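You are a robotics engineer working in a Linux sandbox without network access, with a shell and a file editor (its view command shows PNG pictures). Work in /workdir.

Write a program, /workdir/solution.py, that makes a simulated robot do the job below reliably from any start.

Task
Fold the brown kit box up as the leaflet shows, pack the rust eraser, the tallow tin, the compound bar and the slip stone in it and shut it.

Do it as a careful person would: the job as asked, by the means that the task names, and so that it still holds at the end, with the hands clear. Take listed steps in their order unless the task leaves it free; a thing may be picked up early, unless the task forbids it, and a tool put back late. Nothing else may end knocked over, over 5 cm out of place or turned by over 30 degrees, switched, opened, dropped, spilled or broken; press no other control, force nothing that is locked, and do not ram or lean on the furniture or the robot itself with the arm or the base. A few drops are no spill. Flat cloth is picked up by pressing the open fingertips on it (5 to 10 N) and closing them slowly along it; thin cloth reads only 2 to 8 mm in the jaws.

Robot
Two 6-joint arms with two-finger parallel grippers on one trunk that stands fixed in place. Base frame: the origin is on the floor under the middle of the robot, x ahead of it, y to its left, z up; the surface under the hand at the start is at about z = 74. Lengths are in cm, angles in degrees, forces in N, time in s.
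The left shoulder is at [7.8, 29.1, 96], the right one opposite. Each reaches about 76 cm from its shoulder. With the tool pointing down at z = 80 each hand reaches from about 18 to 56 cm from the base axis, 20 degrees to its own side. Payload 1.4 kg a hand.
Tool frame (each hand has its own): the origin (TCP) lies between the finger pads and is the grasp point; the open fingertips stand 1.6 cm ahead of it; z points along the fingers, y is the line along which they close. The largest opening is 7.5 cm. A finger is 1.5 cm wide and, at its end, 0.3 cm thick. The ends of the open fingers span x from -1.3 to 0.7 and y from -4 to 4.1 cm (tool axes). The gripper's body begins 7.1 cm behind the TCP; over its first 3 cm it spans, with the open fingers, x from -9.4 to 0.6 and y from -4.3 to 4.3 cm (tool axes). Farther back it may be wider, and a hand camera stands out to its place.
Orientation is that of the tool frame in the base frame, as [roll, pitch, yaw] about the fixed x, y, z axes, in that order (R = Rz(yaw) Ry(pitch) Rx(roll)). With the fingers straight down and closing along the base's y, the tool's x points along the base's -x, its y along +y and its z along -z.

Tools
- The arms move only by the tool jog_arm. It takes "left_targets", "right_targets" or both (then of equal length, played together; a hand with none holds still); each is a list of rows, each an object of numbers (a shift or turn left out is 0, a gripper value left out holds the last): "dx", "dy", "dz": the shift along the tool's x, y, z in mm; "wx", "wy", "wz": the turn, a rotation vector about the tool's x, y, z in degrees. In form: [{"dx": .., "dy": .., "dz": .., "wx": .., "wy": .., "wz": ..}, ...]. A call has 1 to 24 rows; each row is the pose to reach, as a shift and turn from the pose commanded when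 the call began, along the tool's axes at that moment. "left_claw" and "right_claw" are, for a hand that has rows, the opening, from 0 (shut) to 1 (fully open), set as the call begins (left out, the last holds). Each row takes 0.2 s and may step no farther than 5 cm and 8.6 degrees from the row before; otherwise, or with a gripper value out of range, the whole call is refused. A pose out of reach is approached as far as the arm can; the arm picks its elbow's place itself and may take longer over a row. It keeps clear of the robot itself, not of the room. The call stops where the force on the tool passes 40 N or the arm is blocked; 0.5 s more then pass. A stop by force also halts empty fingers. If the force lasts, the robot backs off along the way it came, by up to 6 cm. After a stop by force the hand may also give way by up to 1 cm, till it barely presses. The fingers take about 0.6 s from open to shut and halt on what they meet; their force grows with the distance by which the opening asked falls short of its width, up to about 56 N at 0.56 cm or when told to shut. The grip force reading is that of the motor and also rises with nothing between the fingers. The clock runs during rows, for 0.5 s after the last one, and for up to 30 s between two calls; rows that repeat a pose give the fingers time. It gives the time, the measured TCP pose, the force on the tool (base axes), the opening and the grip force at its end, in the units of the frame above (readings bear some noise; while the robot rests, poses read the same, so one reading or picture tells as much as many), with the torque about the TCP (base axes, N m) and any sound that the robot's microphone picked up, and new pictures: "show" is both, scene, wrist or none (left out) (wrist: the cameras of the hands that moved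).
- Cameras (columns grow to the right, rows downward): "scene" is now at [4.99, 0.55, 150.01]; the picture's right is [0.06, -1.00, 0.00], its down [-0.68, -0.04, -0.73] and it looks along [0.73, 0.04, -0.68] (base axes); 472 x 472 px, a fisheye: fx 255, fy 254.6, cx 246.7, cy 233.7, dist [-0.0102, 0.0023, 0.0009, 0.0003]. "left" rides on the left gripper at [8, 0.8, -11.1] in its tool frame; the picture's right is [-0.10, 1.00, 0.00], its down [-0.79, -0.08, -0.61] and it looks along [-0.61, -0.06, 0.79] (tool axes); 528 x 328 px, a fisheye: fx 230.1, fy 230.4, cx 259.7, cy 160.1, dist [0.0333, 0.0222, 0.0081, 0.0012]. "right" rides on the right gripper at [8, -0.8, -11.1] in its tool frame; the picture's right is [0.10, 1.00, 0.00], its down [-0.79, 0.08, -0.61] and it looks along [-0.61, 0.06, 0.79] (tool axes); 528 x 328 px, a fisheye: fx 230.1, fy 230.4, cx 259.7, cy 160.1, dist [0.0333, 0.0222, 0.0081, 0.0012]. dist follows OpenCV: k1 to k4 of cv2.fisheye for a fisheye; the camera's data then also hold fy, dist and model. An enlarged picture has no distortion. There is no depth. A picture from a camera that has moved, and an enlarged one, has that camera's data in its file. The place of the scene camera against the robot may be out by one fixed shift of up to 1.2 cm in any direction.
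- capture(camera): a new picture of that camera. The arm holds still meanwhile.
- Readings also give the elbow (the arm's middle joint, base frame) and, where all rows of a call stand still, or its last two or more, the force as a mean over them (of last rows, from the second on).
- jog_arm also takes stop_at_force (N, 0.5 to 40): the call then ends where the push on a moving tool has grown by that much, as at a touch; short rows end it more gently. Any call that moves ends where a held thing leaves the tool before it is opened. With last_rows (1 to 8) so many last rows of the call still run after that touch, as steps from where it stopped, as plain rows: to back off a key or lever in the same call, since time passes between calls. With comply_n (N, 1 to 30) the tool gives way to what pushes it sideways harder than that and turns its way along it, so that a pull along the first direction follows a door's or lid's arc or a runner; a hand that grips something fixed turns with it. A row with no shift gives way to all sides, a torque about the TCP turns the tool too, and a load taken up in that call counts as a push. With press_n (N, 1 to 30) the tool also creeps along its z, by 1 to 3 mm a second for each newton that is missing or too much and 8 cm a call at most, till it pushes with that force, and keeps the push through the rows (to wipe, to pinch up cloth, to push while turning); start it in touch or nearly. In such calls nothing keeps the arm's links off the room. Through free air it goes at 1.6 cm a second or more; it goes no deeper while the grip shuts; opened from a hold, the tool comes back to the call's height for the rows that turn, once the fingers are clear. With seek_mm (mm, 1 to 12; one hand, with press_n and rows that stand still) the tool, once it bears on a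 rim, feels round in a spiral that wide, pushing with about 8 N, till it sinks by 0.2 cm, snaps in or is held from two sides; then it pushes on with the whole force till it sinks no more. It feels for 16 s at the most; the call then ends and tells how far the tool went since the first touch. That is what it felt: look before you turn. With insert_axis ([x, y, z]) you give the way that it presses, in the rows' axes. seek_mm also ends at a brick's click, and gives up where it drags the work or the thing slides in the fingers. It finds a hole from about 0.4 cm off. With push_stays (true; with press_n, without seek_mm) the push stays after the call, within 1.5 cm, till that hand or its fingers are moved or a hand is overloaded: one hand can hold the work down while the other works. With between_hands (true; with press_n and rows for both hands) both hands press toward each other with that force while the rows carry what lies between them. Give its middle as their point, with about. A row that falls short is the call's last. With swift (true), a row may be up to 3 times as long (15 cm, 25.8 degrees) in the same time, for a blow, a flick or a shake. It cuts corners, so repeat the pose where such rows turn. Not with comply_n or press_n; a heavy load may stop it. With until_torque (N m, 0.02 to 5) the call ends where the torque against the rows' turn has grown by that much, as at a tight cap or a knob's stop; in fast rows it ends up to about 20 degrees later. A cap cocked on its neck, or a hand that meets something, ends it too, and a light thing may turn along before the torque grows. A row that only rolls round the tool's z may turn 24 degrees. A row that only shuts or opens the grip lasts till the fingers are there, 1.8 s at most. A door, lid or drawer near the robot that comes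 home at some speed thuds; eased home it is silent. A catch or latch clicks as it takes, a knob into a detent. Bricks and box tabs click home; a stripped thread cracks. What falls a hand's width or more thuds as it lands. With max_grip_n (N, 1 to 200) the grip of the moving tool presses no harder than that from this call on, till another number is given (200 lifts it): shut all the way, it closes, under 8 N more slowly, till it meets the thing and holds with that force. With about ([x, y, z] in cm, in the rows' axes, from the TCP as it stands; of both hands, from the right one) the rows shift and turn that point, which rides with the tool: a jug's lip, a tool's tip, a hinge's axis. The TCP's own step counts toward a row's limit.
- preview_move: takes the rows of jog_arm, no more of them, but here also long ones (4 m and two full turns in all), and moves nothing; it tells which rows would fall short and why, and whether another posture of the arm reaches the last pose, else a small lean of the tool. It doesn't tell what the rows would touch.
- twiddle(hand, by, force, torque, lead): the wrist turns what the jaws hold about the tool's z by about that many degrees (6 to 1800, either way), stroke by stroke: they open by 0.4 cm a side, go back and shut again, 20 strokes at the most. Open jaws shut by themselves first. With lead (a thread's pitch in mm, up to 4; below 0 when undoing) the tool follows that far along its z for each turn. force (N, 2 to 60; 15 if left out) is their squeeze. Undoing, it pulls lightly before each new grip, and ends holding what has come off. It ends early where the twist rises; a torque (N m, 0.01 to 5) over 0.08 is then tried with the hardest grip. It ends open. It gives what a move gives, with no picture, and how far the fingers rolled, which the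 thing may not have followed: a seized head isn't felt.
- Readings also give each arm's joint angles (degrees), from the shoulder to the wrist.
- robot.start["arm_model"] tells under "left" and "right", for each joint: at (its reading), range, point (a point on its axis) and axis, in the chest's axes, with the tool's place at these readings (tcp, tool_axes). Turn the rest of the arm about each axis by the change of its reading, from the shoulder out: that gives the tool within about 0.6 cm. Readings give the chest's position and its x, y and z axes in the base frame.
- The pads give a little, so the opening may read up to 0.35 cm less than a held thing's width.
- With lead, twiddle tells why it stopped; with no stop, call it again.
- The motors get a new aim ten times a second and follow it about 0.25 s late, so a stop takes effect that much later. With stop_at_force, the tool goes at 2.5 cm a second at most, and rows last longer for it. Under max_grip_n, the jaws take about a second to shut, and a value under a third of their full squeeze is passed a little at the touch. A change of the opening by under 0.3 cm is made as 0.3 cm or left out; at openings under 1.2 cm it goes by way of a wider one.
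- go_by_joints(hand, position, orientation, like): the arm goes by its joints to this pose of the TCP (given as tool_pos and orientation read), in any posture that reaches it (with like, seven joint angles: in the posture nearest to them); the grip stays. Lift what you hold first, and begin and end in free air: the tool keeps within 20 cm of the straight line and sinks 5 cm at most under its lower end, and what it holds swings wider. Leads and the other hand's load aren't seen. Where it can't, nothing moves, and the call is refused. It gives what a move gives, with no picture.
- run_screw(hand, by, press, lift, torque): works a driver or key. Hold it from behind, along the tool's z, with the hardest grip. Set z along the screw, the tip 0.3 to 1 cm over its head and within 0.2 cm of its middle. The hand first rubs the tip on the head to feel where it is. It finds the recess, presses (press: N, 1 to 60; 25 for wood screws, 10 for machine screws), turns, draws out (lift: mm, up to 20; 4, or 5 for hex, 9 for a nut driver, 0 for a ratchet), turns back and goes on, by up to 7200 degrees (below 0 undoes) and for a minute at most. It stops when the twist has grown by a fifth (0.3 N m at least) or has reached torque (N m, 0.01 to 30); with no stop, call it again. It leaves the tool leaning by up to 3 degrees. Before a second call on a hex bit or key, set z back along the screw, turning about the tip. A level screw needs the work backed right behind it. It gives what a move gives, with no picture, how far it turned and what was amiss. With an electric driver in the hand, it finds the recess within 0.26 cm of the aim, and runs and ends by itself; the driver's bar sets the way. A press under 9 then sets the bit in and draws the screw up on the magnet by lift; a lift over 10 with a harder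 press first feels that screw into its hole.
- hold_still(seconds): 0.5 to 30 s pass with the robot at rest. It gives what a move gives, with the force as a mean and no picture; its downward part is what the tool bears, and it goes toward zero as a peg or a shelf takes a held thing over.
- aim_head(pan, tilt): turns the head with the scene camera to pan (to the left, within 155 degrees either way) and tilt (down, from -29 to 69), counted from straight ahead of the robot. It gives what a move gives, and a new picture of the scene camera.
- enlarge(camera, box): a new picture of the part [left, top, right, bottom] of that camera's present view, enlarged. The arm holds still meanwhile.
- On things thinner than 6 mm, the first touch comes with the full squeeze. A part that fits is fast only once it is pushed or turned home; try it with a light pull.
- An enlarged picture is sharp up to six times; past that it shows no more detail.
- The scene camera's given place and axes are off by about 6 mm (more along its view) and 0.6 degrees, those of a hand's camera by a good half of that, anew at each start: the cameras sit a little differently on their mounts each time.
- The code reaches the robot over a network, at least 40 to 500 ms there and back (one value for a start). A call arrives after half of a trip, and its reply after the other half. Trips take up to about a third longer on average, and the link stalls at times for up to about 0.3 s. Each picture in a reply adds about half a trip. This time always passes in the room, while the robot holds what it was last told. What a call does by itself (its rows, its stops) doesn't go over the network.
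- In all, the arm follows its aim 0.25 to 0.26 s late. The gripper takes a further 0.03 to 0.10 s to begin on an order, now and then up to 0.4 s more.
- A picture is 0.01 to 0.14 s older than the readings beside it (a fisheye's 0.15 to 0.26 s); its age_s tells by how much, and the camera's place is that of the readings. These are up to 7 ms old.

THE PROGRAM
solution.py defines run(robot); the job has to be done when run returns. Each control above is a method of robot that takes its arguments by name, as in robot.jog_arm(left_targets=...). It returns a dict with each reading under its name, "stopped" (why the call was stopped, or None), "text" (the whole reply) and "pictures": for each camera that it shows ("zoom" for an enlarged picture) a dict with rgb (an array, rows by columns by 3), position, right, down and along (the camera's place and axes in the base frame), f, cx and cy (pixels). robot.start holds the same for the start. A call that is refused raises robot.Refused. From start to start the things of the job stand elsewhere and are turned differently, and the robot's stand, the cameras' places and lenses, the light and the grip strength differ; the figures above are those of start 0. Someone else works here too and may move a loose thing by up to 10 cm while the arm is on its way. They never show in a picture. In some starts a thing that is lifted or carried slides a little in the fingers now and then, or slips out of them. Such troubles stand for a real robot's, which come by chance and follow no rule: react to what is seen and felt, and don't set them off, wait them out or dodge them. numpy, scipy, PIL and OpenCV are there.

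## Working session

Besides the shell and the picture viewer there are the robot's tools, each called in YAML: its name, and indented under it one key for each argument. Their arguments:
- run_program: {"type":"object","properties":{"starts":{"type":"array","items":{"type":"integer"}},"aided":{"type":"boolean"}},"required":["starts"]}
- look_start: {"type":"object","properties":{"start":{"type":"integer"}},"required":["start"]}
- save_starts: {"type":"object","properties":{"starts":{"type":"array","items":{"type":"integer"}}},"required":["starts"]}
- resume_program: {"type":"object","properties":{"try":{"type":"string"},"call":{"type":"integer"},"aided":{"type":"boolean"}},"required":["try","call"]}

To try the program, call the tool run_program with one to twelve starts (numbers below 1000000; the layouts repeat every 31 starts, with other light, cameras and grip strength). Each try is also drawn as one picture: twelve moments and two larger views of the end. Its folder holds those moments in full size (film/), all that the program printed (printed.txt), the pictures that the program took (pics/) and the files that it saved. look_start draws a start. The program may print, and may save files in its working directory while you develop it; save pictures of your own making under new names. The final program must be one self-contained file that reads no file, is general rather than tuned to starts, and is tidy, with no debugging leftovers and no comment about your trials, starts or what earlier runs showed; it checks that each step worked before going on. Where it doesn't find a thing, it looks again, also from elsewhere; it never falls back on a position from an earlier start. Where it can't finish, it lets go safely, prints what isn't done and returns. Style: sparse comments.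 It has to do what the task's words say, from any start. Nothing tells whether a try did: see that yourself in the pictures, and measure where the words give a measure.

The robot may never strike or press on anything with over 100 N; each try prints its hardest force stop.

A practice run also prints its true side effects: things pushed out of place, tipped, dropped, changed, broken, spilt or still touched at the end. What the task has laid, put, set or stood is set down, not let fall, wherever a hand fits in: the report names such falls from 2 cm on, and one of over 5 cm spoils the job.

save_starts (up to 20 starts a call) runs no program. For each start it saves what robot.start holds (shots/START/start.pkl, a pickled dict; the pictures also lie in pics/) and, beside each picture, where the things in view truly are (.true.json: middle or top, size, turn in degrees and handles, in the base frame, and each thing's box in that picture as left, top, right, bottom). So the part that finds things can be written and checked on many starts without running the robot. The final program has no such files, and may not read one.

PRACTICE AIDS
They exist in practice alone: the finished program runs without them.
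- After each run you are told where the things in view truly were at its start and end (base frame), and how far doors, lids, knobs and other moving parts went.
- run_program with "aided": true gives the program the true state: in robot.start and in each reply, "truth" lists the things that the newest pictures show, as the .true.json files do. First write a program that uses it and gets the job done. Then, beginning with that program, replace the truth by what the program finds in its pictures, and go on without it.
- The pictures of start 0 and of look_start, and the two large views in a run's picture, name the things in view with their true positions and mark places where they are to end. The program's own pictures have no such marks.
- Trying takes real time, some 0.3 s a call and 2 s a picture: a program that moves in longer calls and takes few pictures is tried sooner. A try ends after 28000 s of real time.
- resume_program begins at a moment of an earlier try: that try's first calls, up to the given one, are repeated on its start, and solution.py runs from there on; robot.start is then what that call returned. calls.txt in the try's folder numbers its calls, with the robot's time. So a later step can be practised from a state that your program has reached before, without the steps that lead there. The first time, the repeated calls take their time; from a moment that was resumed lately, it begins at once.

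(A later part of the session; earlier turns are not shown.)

```bash
cd /workdir && cat src/a_core.py src/b_model.py
```

```text
import numpy as np
import cv2
from scipy.ndimage import binary_fill_holes
from scipy.optimize import least_squares
from scipy.spatial.transform import Rotation as Rot

# Lengths are in cm, angles in degrees, forces in N. A pose is (place, axes).
TABLE = 74.0
UP = np.array([0., 0., 1.])
NONE = np.zeros(3)
TIP = np.array([-0.25, 0., 1.6])            # middle of the fingertips, tool frame
JAW = 7.5
JOINTS = [0, 1, 3, 4, 5, 6]                 # the third joint is fixed
STIFFNESS = np.radians([8000, 8000, 8000, 1000, 1000, 1000])    # N cm per degree
FRICTION = np.array([45., 55., 80., 10., 10., 7.])              # N cm
SPARE = np.array([(4, -4), (4, -4), (38, -4), (4, -4), (4, -4), (4, -4)])   # off the joints' ends, and the elbow bent
GRIP = 35


class Failed(Exception):
    pass


def vec(*a):
    return np.array(a, float)


def norm(v):
    return np.linalg.norm(v, axis=-1)


def unit(v):
    return np.asarray(v, float) / max(norm(v), 1e-9)


def sincos(angle):
    return np.sin(np.radians(angle)), np.cos(np.radians(angle))


def wrap(angle, period=360):
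    return (angle + period / 2) % period - period / 2


def bearing(v):
    return np.degrees(np.arctan2(v[1], v[0]))


def turn(axis, angle):
    x, y, z = unit(axis)
    k = np.array([[0, -z, y], [z, 0, -x], [-y, x, 0]])
    s, c = sincos(angle)
    return np.eye(3) + s * k + (1 - c) * k @ k


def spin(vector):
    return turn(vector, norm(vector))


def rotvec(R):
    return np.degrees(Rot.from_matrix(R).as_rotvec())


def frame(z, x):
    """Tool axes with the fingers along z and the camera toward x."""
    z = unit(z)
    x = unit(x - z * (z @ x))
    return np.c_[x, np.cross(z, x), z]


def compose(a, b):
    return a[0] + a[1] @ b[0], a[1] @ b[1]


def invert(a):
    return -a[1].T @ a[0], a[1].T


class Chain:
    """An arm's kinematics."""

    def __init__(self, at, limits, points, axes, home):
        self.at, self.limits, self.points, self.axes, self.home = at, limits, points, axes, home

    def bent(self, error):
        """The same arm with offsets in its joints, and its foot shifted and turned."""
        R = spin(error[9:12])
        t = self.points[0] + error[6:9] - R @ self.points[0]
        return Chain(self.at - error[:6], self.limits, self.points @ R.T + t, self.axes @ R.T, compose((t, R), self.home))

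    def fk(self, q):
        R, t, points, axes = np.eye(3), NONE, [], []
        for point, axis, angle in zip(self.points, self.axes, q - self.at):
            points.append(R @ point + t)
            axes.append(R @ unit(axis))
            Q = turn(axes[-1], angle)
            R, t = Q @ R, Q @ (t - points[-1]) + points[-1]
        return R @ self.home[0] + t, R @ self.home[1], np.array(points), np.array(axes)

    def ik(self, p, R, q, pt=NONE, spare=0):
        """Joints that bring pt to its place in the pose (p, R), and how many cm and degrees they fall short."""
        low, high = (self.limits + spare).T
        for weight in (15, 2):
            for _ in range(40):
                c, Rc, points, axes = self.fk(q)
                tip = c + Rc @ pt
                error = np.r_[p + R @ pt - tip, weight * np.radians(rotvec(R @ Rc.T))]
                J = np.vstack([np.cross(axes, tip - points).T, weight * axes.T])
                for _ in range(2):
                    step = np.degrees(np.linalg.solve(J.T @ J + 0.03 * weight * np.eye(6), J.T @ error))
                    J[:, (q <= low) & (step < 0) | (q >= high) & (step > 0)] = 0
                q = np.clip(q + step * min(1, 25 / max(np.abs(step).max(), 1e-9)), low, high)
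                if np.abs(step).max() < 0.02:
                    break
            if norm(error) < 0.05:
                break
        return q, norm(error[:3]), np.degrees(norm(error[3:]) / weight)


class Arm:
    """One arm: as the motors read it (told), as it truly stands (true), and what it was last asked."""

    def __init__(self, name, model, chest):
        self.name, self.side = name, 1 if name == 'left' else -1
        home = np.array(model['tcp']) + chest, Rot.from_matrix(np.array(model['tool_axes']).T).as_matrix()
        at, limits, points, axes = (np.array(model[k], float)[JOINTS] for k in ('at', 'range', 'point', 'axis'))
        self.told = self.true = Chain(at, limits, points + chest, axes, home)
        self.mount = NONE, np.eye(3)
        self.lead = 9.2                     # much farther ahead of the hand, a command counts as blocked

    def read(self, reply):
        self.reading = (vec(*reply[self.name + '_tool_pos']),
                        Rot.from_euler('xyz', reply[self.name + '_orientation'], degrees=True).as_matrix())
        self.q = self.told.ik(*self.reading, np.array(reply[self.name + '_joint angles'])[JOINTS])[0]
        self.p, self.R = self.true.fk(self.q)[:2]
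        self.width = reply[self.name + '_grip_width']

    def settle(self):
        self.command = self.reading
        self.aim = self.p, self.R, NONE

    def tip(self, pt=TIP):
        return self.p + self.R @ pt

    def loaded(self, p, R, force, pt, q):
        """The pose to command so that the soft joints rest at (p, R) while pt pushes with force."""
        q = self.true.ik(p, R, q, pt, SPARE)[0]
        p0, R0, points, axes = self.true.fk(q)
        give = np.cross(axes, p0 + R0 @ pt - points) @ force / STIFFNESS
        give *= min(1, self.lead / max(norm(self.true.fk(q + give)[0] - p0), 1e-9))
        return self.told.fk(np.clip(q + give, self.told.limits[:, 0] + 1, self.told.limits[:, 1] - 1))[:2], q

    def force(self, pt=TIP):
        """The push at pt, from how far the joints have given."""
        give = self.told.ik(*self.command, self.q)[0] - self.q
        _, _, points, axes = self.true.fk(self.q)
        J = np.cross(axes, self.tip(pt) - points)
        return np.linalg.lstsq(J / FRICTION[:, None], give * STIFFNESS / FRICTION, rcond=None)[0]

    def path(self, ways, pt, step):
        """Rows through the ways (place of pt, axes, push), each as (command, aim)."""
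        rows, q = [], self.q
        command, (p, R, force) = self.command, self.aim
        for way in ways:
            start, end, end_force = p + R @ pt, way[0], way[2] if len(way) > 2 else NONE
            swing = rotvec(R.T @ way[1])
            n = int(max(norm(end - start) / step, norm(swing) / 8, norm(end_force - force) / (2 * step))) + 1
            for t in np.arange(1, n + 1) / n:
                Rt = R @ spin(swing * t)
                aim = start + (end - start) * t - Rt @ pt, Rt, force + (end_force - force) * t
                pose, q = self.loaded(*aim, pt, q)
                shift, twist = pose[0] - command[0], rotvec(command[1].T @ pose[1])
                parts = int(max(norm(shift) / 4.9, norm(twist) / 8.4)) + 1
                rows += [((command[0] + shift * k, command[1] @ spin(twist * k)), aim)
                         for k in np.arange(1, parts + 1) / parts]
                command = pose
            p, R, force = aim
        return rows


class Body:
    """The robot: both arms, moved along ways with a chosen push."""

    def __init__(self, robot):
        self.robot, self.reply, self.heard = robot, robot.start, ''
        self.arms = self.left, self.right = [
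            Arm(name, self.reply['arm_model'][name], vec(*self.reply['chest position'])) for name in ('left', 'right')]
        for arm in self.arms:
            arm.read(self.reply)
            arm.settle()

    def call(self, name, **args):
        reply = getattr(self.robot, name)(**args)
        self.heard += str(reply.get('heard') or '')
        if 'left_tool_pos' in reply:
            self.reply = reply
            for arm in self.arms:
                arm.read(reply)
        return reply

    def move(self, ways, pt=TIP, step=2.5, claw=None, show=None, **options):
        """Plays {arm: ways} together; tells whether all of it was reached."""
        rows = {arm: arm.path(w, pt[arm] if isinstance(pt, dict) else pt, step) for arm, w in ways.items()}
        n = max(map(len, rows.values()))
        whole = True
        for first in range(0, n, 24):
            args, last = dict(options), min(first + 24, n)
            if show and last == n:
                args['show'] = show
            for arm, path in rows.items():
                path += path[-1:] * (n - len(path))
                p0, R0 = arm.command
                steps = [np.r_[R0.T @ (p - p0) * 10, rotvec(R0.T @ R)].tolist() for (p, R), _ in path[first:last]]
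                args[arm.name + '_targets'] = [dict(zip(('dx', 'dy', 'dz', 'wx', 'wy', 'wz'), s)) for s in steps]
                if claw is not None:
                    args[arm.name + '_claw'] = float(claw)
            reply = self.call('jog_arm', **args)
            for arm in self.arms:
                if reply['stopped'] or arm.name + ' hand out of reach' in reply['text']:
                    arm.settle()
                    whole = False
                    if arm.name + ' hand): the arm was blocked (hand' in str(reply['stopped']):
                        arm.lead = max(arm.lead - 0.4, 7.6)
                elif arm in rows:
                    arm.command, arm.aim = rows[arm][last - 1]
            if not whole:
                break
        return whole


# The blank, laid flat: u runs across it, v from the front wall to the lid, from the middle of the base.
SIDE, END, WALL = 9.64, 8.66, 5.52          # the base's creases and the walls' height
EAR, WING, LID, FLAP = 8.32, 9.19, 14.17, 30.46
CARD = 0.3


def strip(v0, v1, half0, half1=None):
    return [(-half0, v0), (half0, v0), (half1 or half0, v1), (-(half1 or half0), v1)]


def make_panels():
    """name: (parent, a point on its crease, the way out from the crease, outline)"""
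    panels = {
        'base': (None, (0, 0), (0, 1), strip(-END, END, SIDE)),
        'front': ('base', (0, -END), (0, -1), strip(-END, -LID, 9.6)),
        'top': ('front', (0, -LID), (0, -1), strip(-LID, -14.84, 9.4)),
        'inner': ('top', (0, -14.84), (0, -1), strip(-14.84, -20.2, 9.2)),
        'back': ('base', (0, END), (0, 1), strip(END, LID, 9.6)),
        'lid': ('back', (0, LID), (0, 1), strip(LID, FLAP, WING)),
        'flap': ('lid', (0, FLAP), (0, 1), strip(FLAP, 35.05, 8.8, 7.6))}
    wing = [(WING, 14.7), (10.3, 15), (11.5, 16), (12.7, 17.5), (13.85, 19.8), (13.85, 27.7), (WING, 29.5)]
    ear = [(9.9, EAR), (15, EAR), (15, 12.1), (14.1, 14.15), (9.9, 14.15)]
    for s in (-1, 1):
        side = [(s * SIDE, -EAR), (s * 15.2, -EAR), (s * 15.2, EAR), (s * SIDE, EAR)]
        panels['side', s] = 'base', (s * SIDE, 0), (s, 0), side
        panels['wing', s] = 'lid', (s * WING, 0), (s, 0), [(s * u, v) for u, v in wing]
        for e in (-1, 1):
            panels['ear', s, e] = ('side', s), (0, e * EAR), (0, e), [(s * u, e * v) for u, v in ear]
    return panels


PANELS = make_panels()


def make_edges():
    """Points along all outlines, the outlines' directions there, and each panel's share of them."""
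    points, ways, parts = [], [], {}
    for name, (_, _, _, corners) in PANELS.items():
        corners, first = np.c_[corners, np.full(len(corners), CARD / 2)], len(points)
        for a, b in zip(corners, np.roll(corners, -1, 0)):
            n = int(norm(b - a) / 0.6) + 1
            points += [a + (b - a) * i / n for i in range(n)]
            ways += [unit(b - a)] * n
        parts[name] = slice(first, len(points))
    return np.array([points, ways, np.tile(UP, (len(ways), 1))]), parts


EDGES, PARTS = make_edges()


def outline(pose, angles):
    """The outlines' points, directions and face normals in the room, with the creases at these angles."""
    poses, edges = {None: pose}, np.empty_like(EDGES)
    for name, (parent, point, out, _) in PANELS.items():
        t, R = poses[parent]
        if angles.get(name):
            point, Q = vec(*point, CARD / 2), turn((out[1], -out[0], 0), angles[name])
            t, R = compose((t, R), (point - Q @ point, Q))
        poses[name] = t, R
        edges[:, PARTS[name]] = EDGES[:, PARTS[name]] @ R.T
        edges[0, PARTS[name]] += t
    return edges


def fill(image, pixels):
    """Paints the panels, given by their outlines' pixels."""
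    pixels = np.int32(np.clip(pixels, -2000, 2000) * 16)
    for part in PARTS.values():
        cv2.fillConvexPoly(image, pixels[part], 1, shift=4)
    return image


def lying(x, y, yaw, lid=1):
    """The pose of a box on the table, with its lid to the left (1) or to the right (-1)."""
    return vec(x, y, TABLE), turn(UP, yaw) * (1, lid, 1)


class Box:
    """Places, directions and tool axes in the box's frame; u points away from the robot."""

    def __init__(self, pose):
        self.pose = self.middle, self.R = pose
        self.yaw, self.lid = bearing(self.R[:, 0]), 1 if np.linalg.det(self.R) > 0 else -1

    def __call__(self, u, v, z):
        return self.middle + self.R @ vec(u, v, z)

    def way(self, u, v, z):
        return self.R @ vec(u, v, z)

    def local(self, p):
        return (p - self.middle) @ self.R

    def lean(self, arm, side, out=0, yaw=0):
        """Jaws along u. The hand leans to its own side; out and yaw tilt and turn the fingers toward +u."""
        s = -arm.side * self.lid
        (ss, cs), (so, co), (sy, cy) = sincos(side), sincos(out), sincos(yaw)
        ahead, across = self.way(sy, s * cy, 0), self.way(cy, -s * sy, 0)
        return frame((ahead * ss - UP * cs) * co + across * so, -ahead * cs - UP * ss)

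    def square(self, arm, side, out=0):
        """Jaws along v, with the camera toward the robot."""
        (ss, cs), (so, co) = sincos(side), sincos(out)
        return frame(self.way(so, -arm.side * self.lid * ss * co, -cs * co), self.way(-1, 0, 0))


def finger(R, way, width=JAW):
    """The tip of the open finger that stands toward way."""
    return TIP + vec(0, width / 2 * np.sign(R[:, 1] @ way), 0)
```

```bash
cd /workdir && cat src/e_hands.py src/f_carry.py
```

```text
class Hands(Body):
    """Simple things that a hand does."""

    def __init__(self, robot):
        super().__init__(robot)
        self.box, self.angles = Box(lying(45, 0, 0)), {}

    def box_points(self):
        return outline(self.box.pose, self.angles)[0]

    def go(self, arm, p, R, pt=TIP, claw=None, over=10):
        """Up, across and down to p."""
        here, z = arm.aim[0] + arm.aim[1] @ pt, TABLE + over
        self.move({arm: [(np.maximum(here, (-99, -99, z)), arm.aim[1]), (np.maximum(p, (-99, -99, z)), R), (p, R)]},
                  pt=pt, claw=claw, step=4.5)

    def touch(self, arm, p, R, force=4, pt=TIP, claw=0, over=9):
        """Sets the fingertip down on p, and tells where it came to rest."""
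        low = 0.75 * abs(R[2, 0]) * UP
        self.go(arm, p + low + 2 * UP, R, pt, claw, over)
        self.move({arm: [(p + low + 0.3 * UP, R), (p + low, R, -force * UP)]}, step=0.45, pt=pt)
        return arm.tip(pt)

    def hold(self, arm, p, R, force, over=9):
        self.touch(arm, p, R, over=over)
        for _ in range(3):
            if self.move({arm: [(arm.tip(), R, force)]}):
                return

    def leave(self, arm, up=10, aside=NONE, pt=TIP):
        p, R = arm.tip(pt), arm.aim[1]
        self.move({arm: [(p, R, arm.aim[2] * 0.2), (p + UP, R), (p + up * UP + aside, R)]}, pt=pt)

    def headroom(self, start, end):
        """How high over the table a hand has to pass the box on a straight way."""
        points, way = self.box_points() - start * (1, 1, 0), (end - start)[:2]
        along = np.clip(points[:, :2] @ way / max(way @ way, 1e-9), 0, 1)
        return points[norm(points[:, :2] - along[:, None] * way) < 9, 2].max(initial=TABLE + WALL) - TABLE + 3.5

    def park(self, *arms, wide=False):
        ways = {}
        for arm in arms or self.arms:
            s, here, end = arm.side, arm.aim[0] + arm.aim[1] @ TIP, vec(30, 37 * arm.side, TABLE + 24)
            ways[arm], z = [(end, frame(-UP, vec(-1, 0, 0)))], TABLE + max(self.headroom(here, end), 16)
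            if here[2] < z - 1:
                ways[arm].insert(0, (vec(*here[:2], z), arm.aim[1]))
            if wide:
                ways[arm].append((vec(14, 53 * s, TABLE + 24), frame(vec(0, 0.3 * s, -1), vec(-0.4, -s, 0))))
        ways = {arm: w for arm, w in ways.items() if norm(w[-1][0] - arm.tip()) > 3}
        if ways:
            self.move(ways, step=4.8)

    def wait(self, seconds):
        self.call('hold_still', seconds=seconds)

    def wrist_view(self, arm):
        picture = self.call('capture', camera=arm.name)['pictures'][arm.name]
        return View(picture, compose(compose((arm.p, arm.R), arm.mount), invert(arm.reading)))


class Eyes(Hands):
    """What is known of the table, the box and the things."""

    def __init__(self, robot):
        super().__init__(robot)
        self.things, self.fix = make_things(), (NONE, np.eye(3))

    def zoom(self, points):
        pixels = self.scene.project(points)
        low, high = pixels.min(0), pixels.max(0)
        half = min(max((high - low).max() / 2 + 14, 40), 230)
        middle = np.clip((low + high) / 2, half, np.array(self.scene.light.shape[::-1]) - half)
        box = np.r_[middle - half, middle + half].astype(int).tolist()
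        return View(self.call('enlarge', camera='scene', box=box)['pictures']['zoom'], self.fix)

    def overview(self):
        self.park(wide=True)
        return self.zoom(np.array([(x, y, TABLE) for x in (25, 70) for y in (-42, 42)]))

    def first_look(self):
        """Finds the blank, and sets the scene camera right by it."""
        self.park(wide=True)
        picture = self.call('aim_head', pan=0, tilt=58)['pictures']['scene']
        self.scene = View(picture)
        self.box = Box(self.seek(self.overview()))
        view = self.zoom(self.box_points())
        pose, _ = align(view, self.box.pose, {}, vec(3, 3, 1.2, 0.5, 0.5, 4), (10, 5, 3, 1.5))
        self.box = Box(lying(*pose[0][:2], bearing(pose[1][:, 0]), self.box.lid))
        self.fix = compose(self.box.pose, invert(pose))
        self.scene = View(picture, self.fix)
        self.front, self.back = self.arms[::-self.box.lid]
        self.map_table()

    def seek(self, view):
        pose, count = max((align(view, p, self.angles, vec(5, 5, 0, 0, 0, 8), (8, 5, 3, 1.5))
                           for p in search(view, self.angles)), key=lambda f: f[1])
        if count < 30:
            raise Failed('the box is not found')
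        return pose

    def footprint(self, pose):
        """The cells of the map that the box covers in this pose."""
        return fill(np.zeros(self.cells.shape[:2], np.uint8), 2 * (outline(pose, self.angles)[0] - self.cells[0, 0])[:, 1::-1])

    def map_table(self):
        """The table's free top, its front edge, and how far from the robot the leaflet stands."""
        self.cells = grid(10, 100, -75, 75, 0.5)
        x, y = self.cells[:, 0, 0], self.cells[0, :, 1]
        green = sample(self.scene.table & (self.scene.light > -0.45), self.scene.project(self.cells)) > 0.5
        green = cv2.morphologyEx(np.uint8(green), cv2.MORPH_OPEN, np.ones((3, 3)))
        self.edge = np.percentile(x[green.argmax(0)][green.any(0) & (y > -40) & (y < 55)], 30)
        free = green | cv2.dilate(self.footprint(self.box.pose), np.ones((5, 5)))
        free[x < self.edge] = 0
        filled = cv2.morphologyEx(free, cv2.MORPH_CLOSE, cv2.getStructuringElement(cv2.MORPH_ELLIPSE, (21, 21)))
        self.free = np.where(np.abs(y) < 54, filled, free)
        self.leaflet = x[((filled[:, np.abs(y) < 26] == 0).sum(1) > 6) & (x > self.edge + 25)].min(initial=100)

    def calibrate_arms(self, needed):
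        """The hands' cameras look at the flat blank from several postures."""
        x, y, _ = self.box(0, 7, 0)
        B = Box(lying(min(np.clip(x, 37, 46), self.leaflet - 18), np.clip(y, -8, 8), 0))
        shots = {arm: [] for arm in self.arms}
        self.park()
        for posture, side, out, u, v, z in ((B.square, 5, 10, 0, 16, 14), (B.square, 12, 25, 7, 19, 10),
                                            (B.square, 42, 5, 0, 13, 8), (B.square, 0, -5, -5, 13, 8),
                                            (B.lean, 10, 3, -3, 20, 11), (B.lean, 32, -3, 6, 10, 8),
                                            (B.lean, 32, 10, -8, 10, 8)):
            self.move({arm: [(B(u, arm.side * v, z), posture(arm, side, out))] * 4 for arm in self.arms},
                      claw=1, step=4.5, show='wrist')
            for arm in self.arms:
                shots[arm].append((arm.q, arm.reading, self.reply['pictures'][arm.name]))
        good = [calibrate(arm, shots[arm], self.box.pose, needed) for arm in self.arms]
        for arm in self.arms:
            arm.read(self.reply)
            arm.settle()
        return good

    def look(self, *names, guesses=({},), span=120):
        """Finds the box anew, with the hands out of the way, and measures the named creases."""
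        self.park()
        names += ('back',) * (self.angles.get('back', 0) > 0 and 'back' not in names)
        for attempt in range(4):
            last = self.box.pose
            view = self.zoom(self.box_points())
            gauge = Gauge(view, last)
            fits = [gauge.fit(last, {**self.angles, **guess}, names, span, moved) for guess in guesses for moved in (False, True)]
            pose, angles, _ = max(fits, key=lambda f: f[2])
            self.box, agreement = Box(pose), gauge.agreement(pose, angles)
            self.view, self.count, self.before = view, agreement, (last, dict(self.angles), names, guesses, span)  #D
            if agreement > 0.75 and norm(pose[0] - last[0]) < 3 or attempt == 3 and agreement > 0.55:
                self.angles = angles
                return
            if agreement <= 0.75 and attempt < 3:
                self.park(wide=True)
                if attempt == 1:
                    self.box = Box(self.seek(self.overview()))
        raise Failed('the box is not found as it should be')


def around(place):
    return np.repeat(place[:2], 2) + (-13, 13, -13, 13)


def swung(R, angle):
    """The tool's axes turned about the vertical by angle, or by half a turn more: with the camera toward the robot."""
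    return min((turn(UP, angle + k) @ R for k in (0, 180)), key=lambda R: R[0, 0])


class Carrier(Eyes):
    """Moves the things, and the box as a whole."""

    load = None

    def find_things(self, things):
        self.park(wide=True)
        for bands in (((-64, 0), (0, 58)), ((-64, -25), (-25, 20), (20, 58))):
            regions = [(max(self.edge, 15), 82, *band) for band in bands]
            sights = [(self.zoom(np.array([(x, y, TABLE) for x in r[:2] for y in r[2:]])), r) for r in regions]
            things = [t for t in things if not t.find(*sights)]
            if not things:
                return
        for thing in things:
            places = [thing.place, self.box.middle] + [vec(x, y, TABLE) for y in (35, -35, 10, -10) for x in (35, 55)]
            if not any(thing.find(self.peer(place)) for place in places if place is not None):
                raise Failed('the %s is not found' % thing.name)

    def peer(self, place):
        """Looks at a place with a hand's camera; tells the view and the region that it shows."""
        arm = self.arm_for(place)
        self.park()
        out = (place - arm.true.points[0]) * (1, 1, 0)
        p = place - unit(out) * max(norm(out) - 50, 0) + vec(-2, 0, 14)
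        self.go(arm, p, frame(vec(max(norm(out) - 45, 0) / 30, 0, -1), vec(-1, 0, 0)), claw=1, over=self.headroom(arm.tip(), p))
        return self.wrist_view(arm), around(place)

    def arm_for(self, place):
        return self.left if place[1] > 0 else self.right

    def grasp_for(self, arm, thing, *goal):
        """The most upright grasp in which the arm reaches the thing and its goal (place, yaw): (tool axes, width, tilt)."""
        def reached(place, R):
            return all(norm(arm.true.ik(place + z * UP - R @ TIP, R, vec(0, 50, 60, 50, 90, 0), TIP, 1.1 * SPARE)[1:]) < 1
                       for z in (0.5, 6))

        radial = bearing(thing.place - arm.true.points[0])
        choices = [(tilt + 3 * abs(roll) + 1.5 * abs(skew) + across, tilt, roll, skew, across)
                   for tilt in (0, 15, 30, 42, 50) for roll in (0, -12, 12, -20, 20) for skew in (0, -12, 12, -24, 24)
                   for across in ((0, 90) if thing.size[0] < JAW - 0.8 and not skew else (0,))]
        for _, tilt, roll, skew, across in sorted(choices):
            yaw = radial + skew + (0 if thing.round else wrap(thing.yaw + across - radial, 180))
            R = turn(UP, yaw) @ turn((1, 0, 0), roll) @ turn((0, 1, 0), -tilt) @ frame(-UP, vec(-1, 0, 0))
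            if reached(thing.place, R) and (not goal or reached(goal[0], swung(R, goal[1] - yaw + across))):
                return R, thing.size[0 if across else 1], max(tilt, 2 * abs(roll), across / 2)
        if goal:
            return self.grasp_for(arm, thing)
        raise Failed('the %s is out of reach' % thing.name)

    def pick(self, arm, thing, *goal):
        """Takes the thing and lifts it; tells whether it is held."""
        self.park()
        for _ in range(3):
            R, last = self.grasp_for(arm, thing, *goal)[0], thing.place
            self.go(arm, last + 5 * UP - 4 * R[:, 2], R, claw=1, over=self.headroom(arm.tip(), last))
            if not thing.find((self.wrist_view(arm), around(last))):
                return False
            if norm(thing.place - last) < 2.5:
                break
        R, width, _ = self.grasp_for(arm, thing, *goal)
        on_card = cv2.dilate(self.footprint(self.box.pose), np.ones((5, 5)))[self.cell(thing.place)]
        p = thing.place + (0.35 + CARD * on_card + 0.75 * abs(R[2, 0]) + (width / 2 + 1.2) * abs(R[2, 1])) * UP
        claw = min(1, (width + 3) / JAW)
        self.move({arm: [(p + 3.5 * UP, R)] * 2}, claw=claw, step=1.5)
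        miss = p + 3.5 * UP - arm.tip()
        self.move({arm: [(p + miss * (0.6, 0.6, 0), R)] * 2}, step=0.7)
        self.move({arm: [(arm.aim[0] + R @ TIP, R)] * 7}, claw=0, max_grip_n=GRIP)
        thing.held = compose(invert((arm.p, arm.R)), (thing.place, turn(UP, thing.yaw)))
        self.move({arm: [(p + 3 * UP, R)]}, step=1)
        if 1.2 < arm.width < claw * JAW - 0.4:
            self.load = arm, thing
            return True
        self.move({arm: [(p + 3 * UP, R)] * 2 + [(p + 8 * UP, R)]}, claw=1)
        return False

    def put(self, arm, thing, place, yaw):
        """Sets the held thing down, its long side (or the jaws' normal) along yaw; tells whether it got there."""
        pt, grip = thing.held[0], arm.aim[1]
        axis = np.cross(grip[:, 1], UP) if thing.round else grip @ thing.held[1][:, 0]
        R = swung(grip, yaw - bearing(axis))
        for _ in range(3):
            if arm.width > 1.2:
                self.go(arm, place + 8 * UP, R, pt, over=self.headroom(arm.tip(), place))
                self.st(arm, 'above', pt)  #D
            if arm.width > 1.2 and self.move({arm: [(place + 2.5 * UP, R)] * 2}, pt=pt, step=1.5):
                aim = place + np.clip(place - arm.tip(pt), -1, 1) * (0.7, 0.7, 0)
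                self.move({arm: [(aim + 0.2 * UP, R), (aim, R, -4 * UP)]}, pt=pt, step=0.4)
            here, held = arm.tip(pt), arm.width > 1.2
            self.st(arm, 'down', pt)  #D
            if not held or here[2] < place[2] + 2.3:
                break
        else:
            raise Failed('the %s could not be set down' % thing.name)
        self.move({arm: [(here, R)] * 4 + [(here + 7.5 * held * UP, R)]}, pt=pt, step=1.5,
                  claw=min(1, (arm.width + 1.2) / JAW), max_grip_n=200)
        self.load = None
        if held:
            thing.place, thing.yaw = here * (1, 1, 0) + TABLE * UP, yaw
        return held

    def carry(self, thing, target):
        """Brings the thing to target(arm), which gives (place, yaw), or else finds it again; tells which."""
        arm = self.arm_for(thing.place)
        goal = target(arm)
        if self.pick(arm, thing, *goal) and self.put(arm, thing, *goal):
            return True
        self.look()
        self.find_things([thing])
        return False

    def cell(self, p):
        return tuple(np.clip(np.round((p - self.cells[0, 0])[:2] * 2).astype(int), 0, np.array(self.cells.shape[:2]) - 1))

    def make_room(self, things, *stations):
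        """Sets aside what lies on the box or in its way to these places (x, y), and what is hard to reach."""
        B = self.box
        swept = self.footprint(B.pose)
        for x, y in stations:
            for k in np.linspace(0, 1, 6):
                swept |= self.footprint(lying(*(B.middle[:2] + k * (vec(x, y) - B.middle[:2])), B.yaw * (1 - k), B.lid))
            B = Box(lying(x, y, 0, B.lid))
        room, margin = (cv2.distanceTransform(m, cv2.DIST_L2, 5) / 2 for m in (1 - swept, self.free))

        def spot(arm):
            tilt = self.grasp_for(arm, thing)[2]
            out = (self.cells - arm.true.points[0])[..., :2]
            apart = np.min([norm(self.cells - t.place) for t in self.things if t is not thing], 0)
            cost = (3 * np.maximum(9.5 - room, 0) ** 2 + 30 * np.maximum(5.5 - margin, 0) ** 2
                    + 5 * np.maximum(10 - apart, 0) ** 2 + 5 * np.maximum(24 - self.cells[..., 0], 0) ** 2
                    + np.maximum(np.abs(norm(out) - 37 - tilt / 8) - 9 + tilt / 10, 0) ** 2
                    + 3 * np.maximum(arm.side * self.cells[..., 1] - 50, 0) ** 2 + 0.2 * norm(self.cells - thing.place))
            i = np.unravel_index(np.where(arm.side * self.cells[..., 1] > 5, cost, 1e9).argmin(), cost.shape)
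            return self.cells[i], bearing(out[i])

        for _ in range(10):
            awkward = [t for t in things if room[self.cell(t.place)] < 6.5 or self.grasp_for(self.arm_for(t.place), t)[2] > 20]
            if not awkward:
                return
            thing = max(awkward, key=lambda t: room[self.cell(t.place)])
            if self.carry(thing, spot):
                things = [t for t in things if t is not thing]
        raise Failed('the %s could not be set aside' % thing.name)

    def drag(self, goals, R):
        """Drags the pressed fingertips to their goals, a little at a time, and harder where they lag."""
        pull = dict.fromkeys(goals, 3.0)
        for _ in range(int(max(norm(goal - arm.tip()) for arm, goal in goals.items()) / 1.5) + 6):
            start = {arm: arm.tip() for arm in goals}
            steps = {arm: (goals[arm] - start[arm]) * (1, 1, 0) for arm in goals}
            most = max(map(norm, steps.values()))
            if most < 0.35:
                return
            steps = {arm: step * min(1, 2 / most) for arm, step in steps.items()}
            self.move({arm: [(start[arm] + step, R[arm], pull[arm] * step / max(norm(step), 0.6) - 9 * UP)]
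                       for arm, step in steps.items()}, step=1)
            for arm, step in steps.items():
                pull[arm] = np.clip(pull[arm] + norm(step) - (arm.tip() - start[arm]) @ unit(step), 1.5, 8)
            print('     drag', *['%s %.1f/%.1f %.1f' % (a.name[0], (a.tip() - start[a]) @ unit(steps[a]), norm(steps[a]), pull[a]) for a in goals])  #D

    def shift(self, x, y, spots):
        """Slides the box to (x, y), square to the robot, with a fingertip pressed on each of two spots (v)."""
        for attempt in range(7):
            B, goal = self.box, Box(lying(x, y, 0, self.box.lid))
            if norm(goal.middle - B.middle) < 0.8 + 0.15 * attempt and abs(B.yaw) < 2.5 + 0.6 * attempt:
                return
            ends = {}
            for arm, v in zip((self.front, self.back), spots):
                options = [np.array([S(u, v + dv, CARD) for S in (B, goal)]) for u in np.arange(-6, 6.1, 1.5) for dv in (-2, 0, 2)]
                ends[arm] = min(options, key=lambda e: 9 * max(self.edge + 3 - e[:, 0].min(), 0) + max(e[:, 0].max() - 52, 0)
                                + 0.1 * norm(e[0] - B(0, v, 0)))
            R = {arm: goal.lean(arm, 15, np.clip(e[:, 0].max() - 35, 0, 22)) for arm, e in ends.items()}
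            self.move({arm: [(e[0] + 12 * UP, R[arm]), (e[0] + 2 * UP, R[arm])] for arm, e in ends.items()}, claw=0, step=4.5)
            self.move({arm: [(e[0] + 0.5 * UP, R[arm]), (e[0] + 0.2 * UP, R[arm], -7 * UP)] for arm, e in ends.items()}, step=0.5)
            self.drag({arm: arm.tip() + (norm(b - a) + 0.4) * unit(b - a) for arm, (a, b) in ends.items()}, R)
            self.move({arm: [(arm.tip(), R[arm], -3 * UP), (arm.tip() + UP, R[arm]), (arm.tip() + 10 * UP, R[arm])] for arm in ends})
            self.box = goal
            self.look()
        if norm(goal.middle - self.box.middle) > 3 or abs(self.box.yaw) > 8:
            raise Failed('the box could not be slid into place')
```

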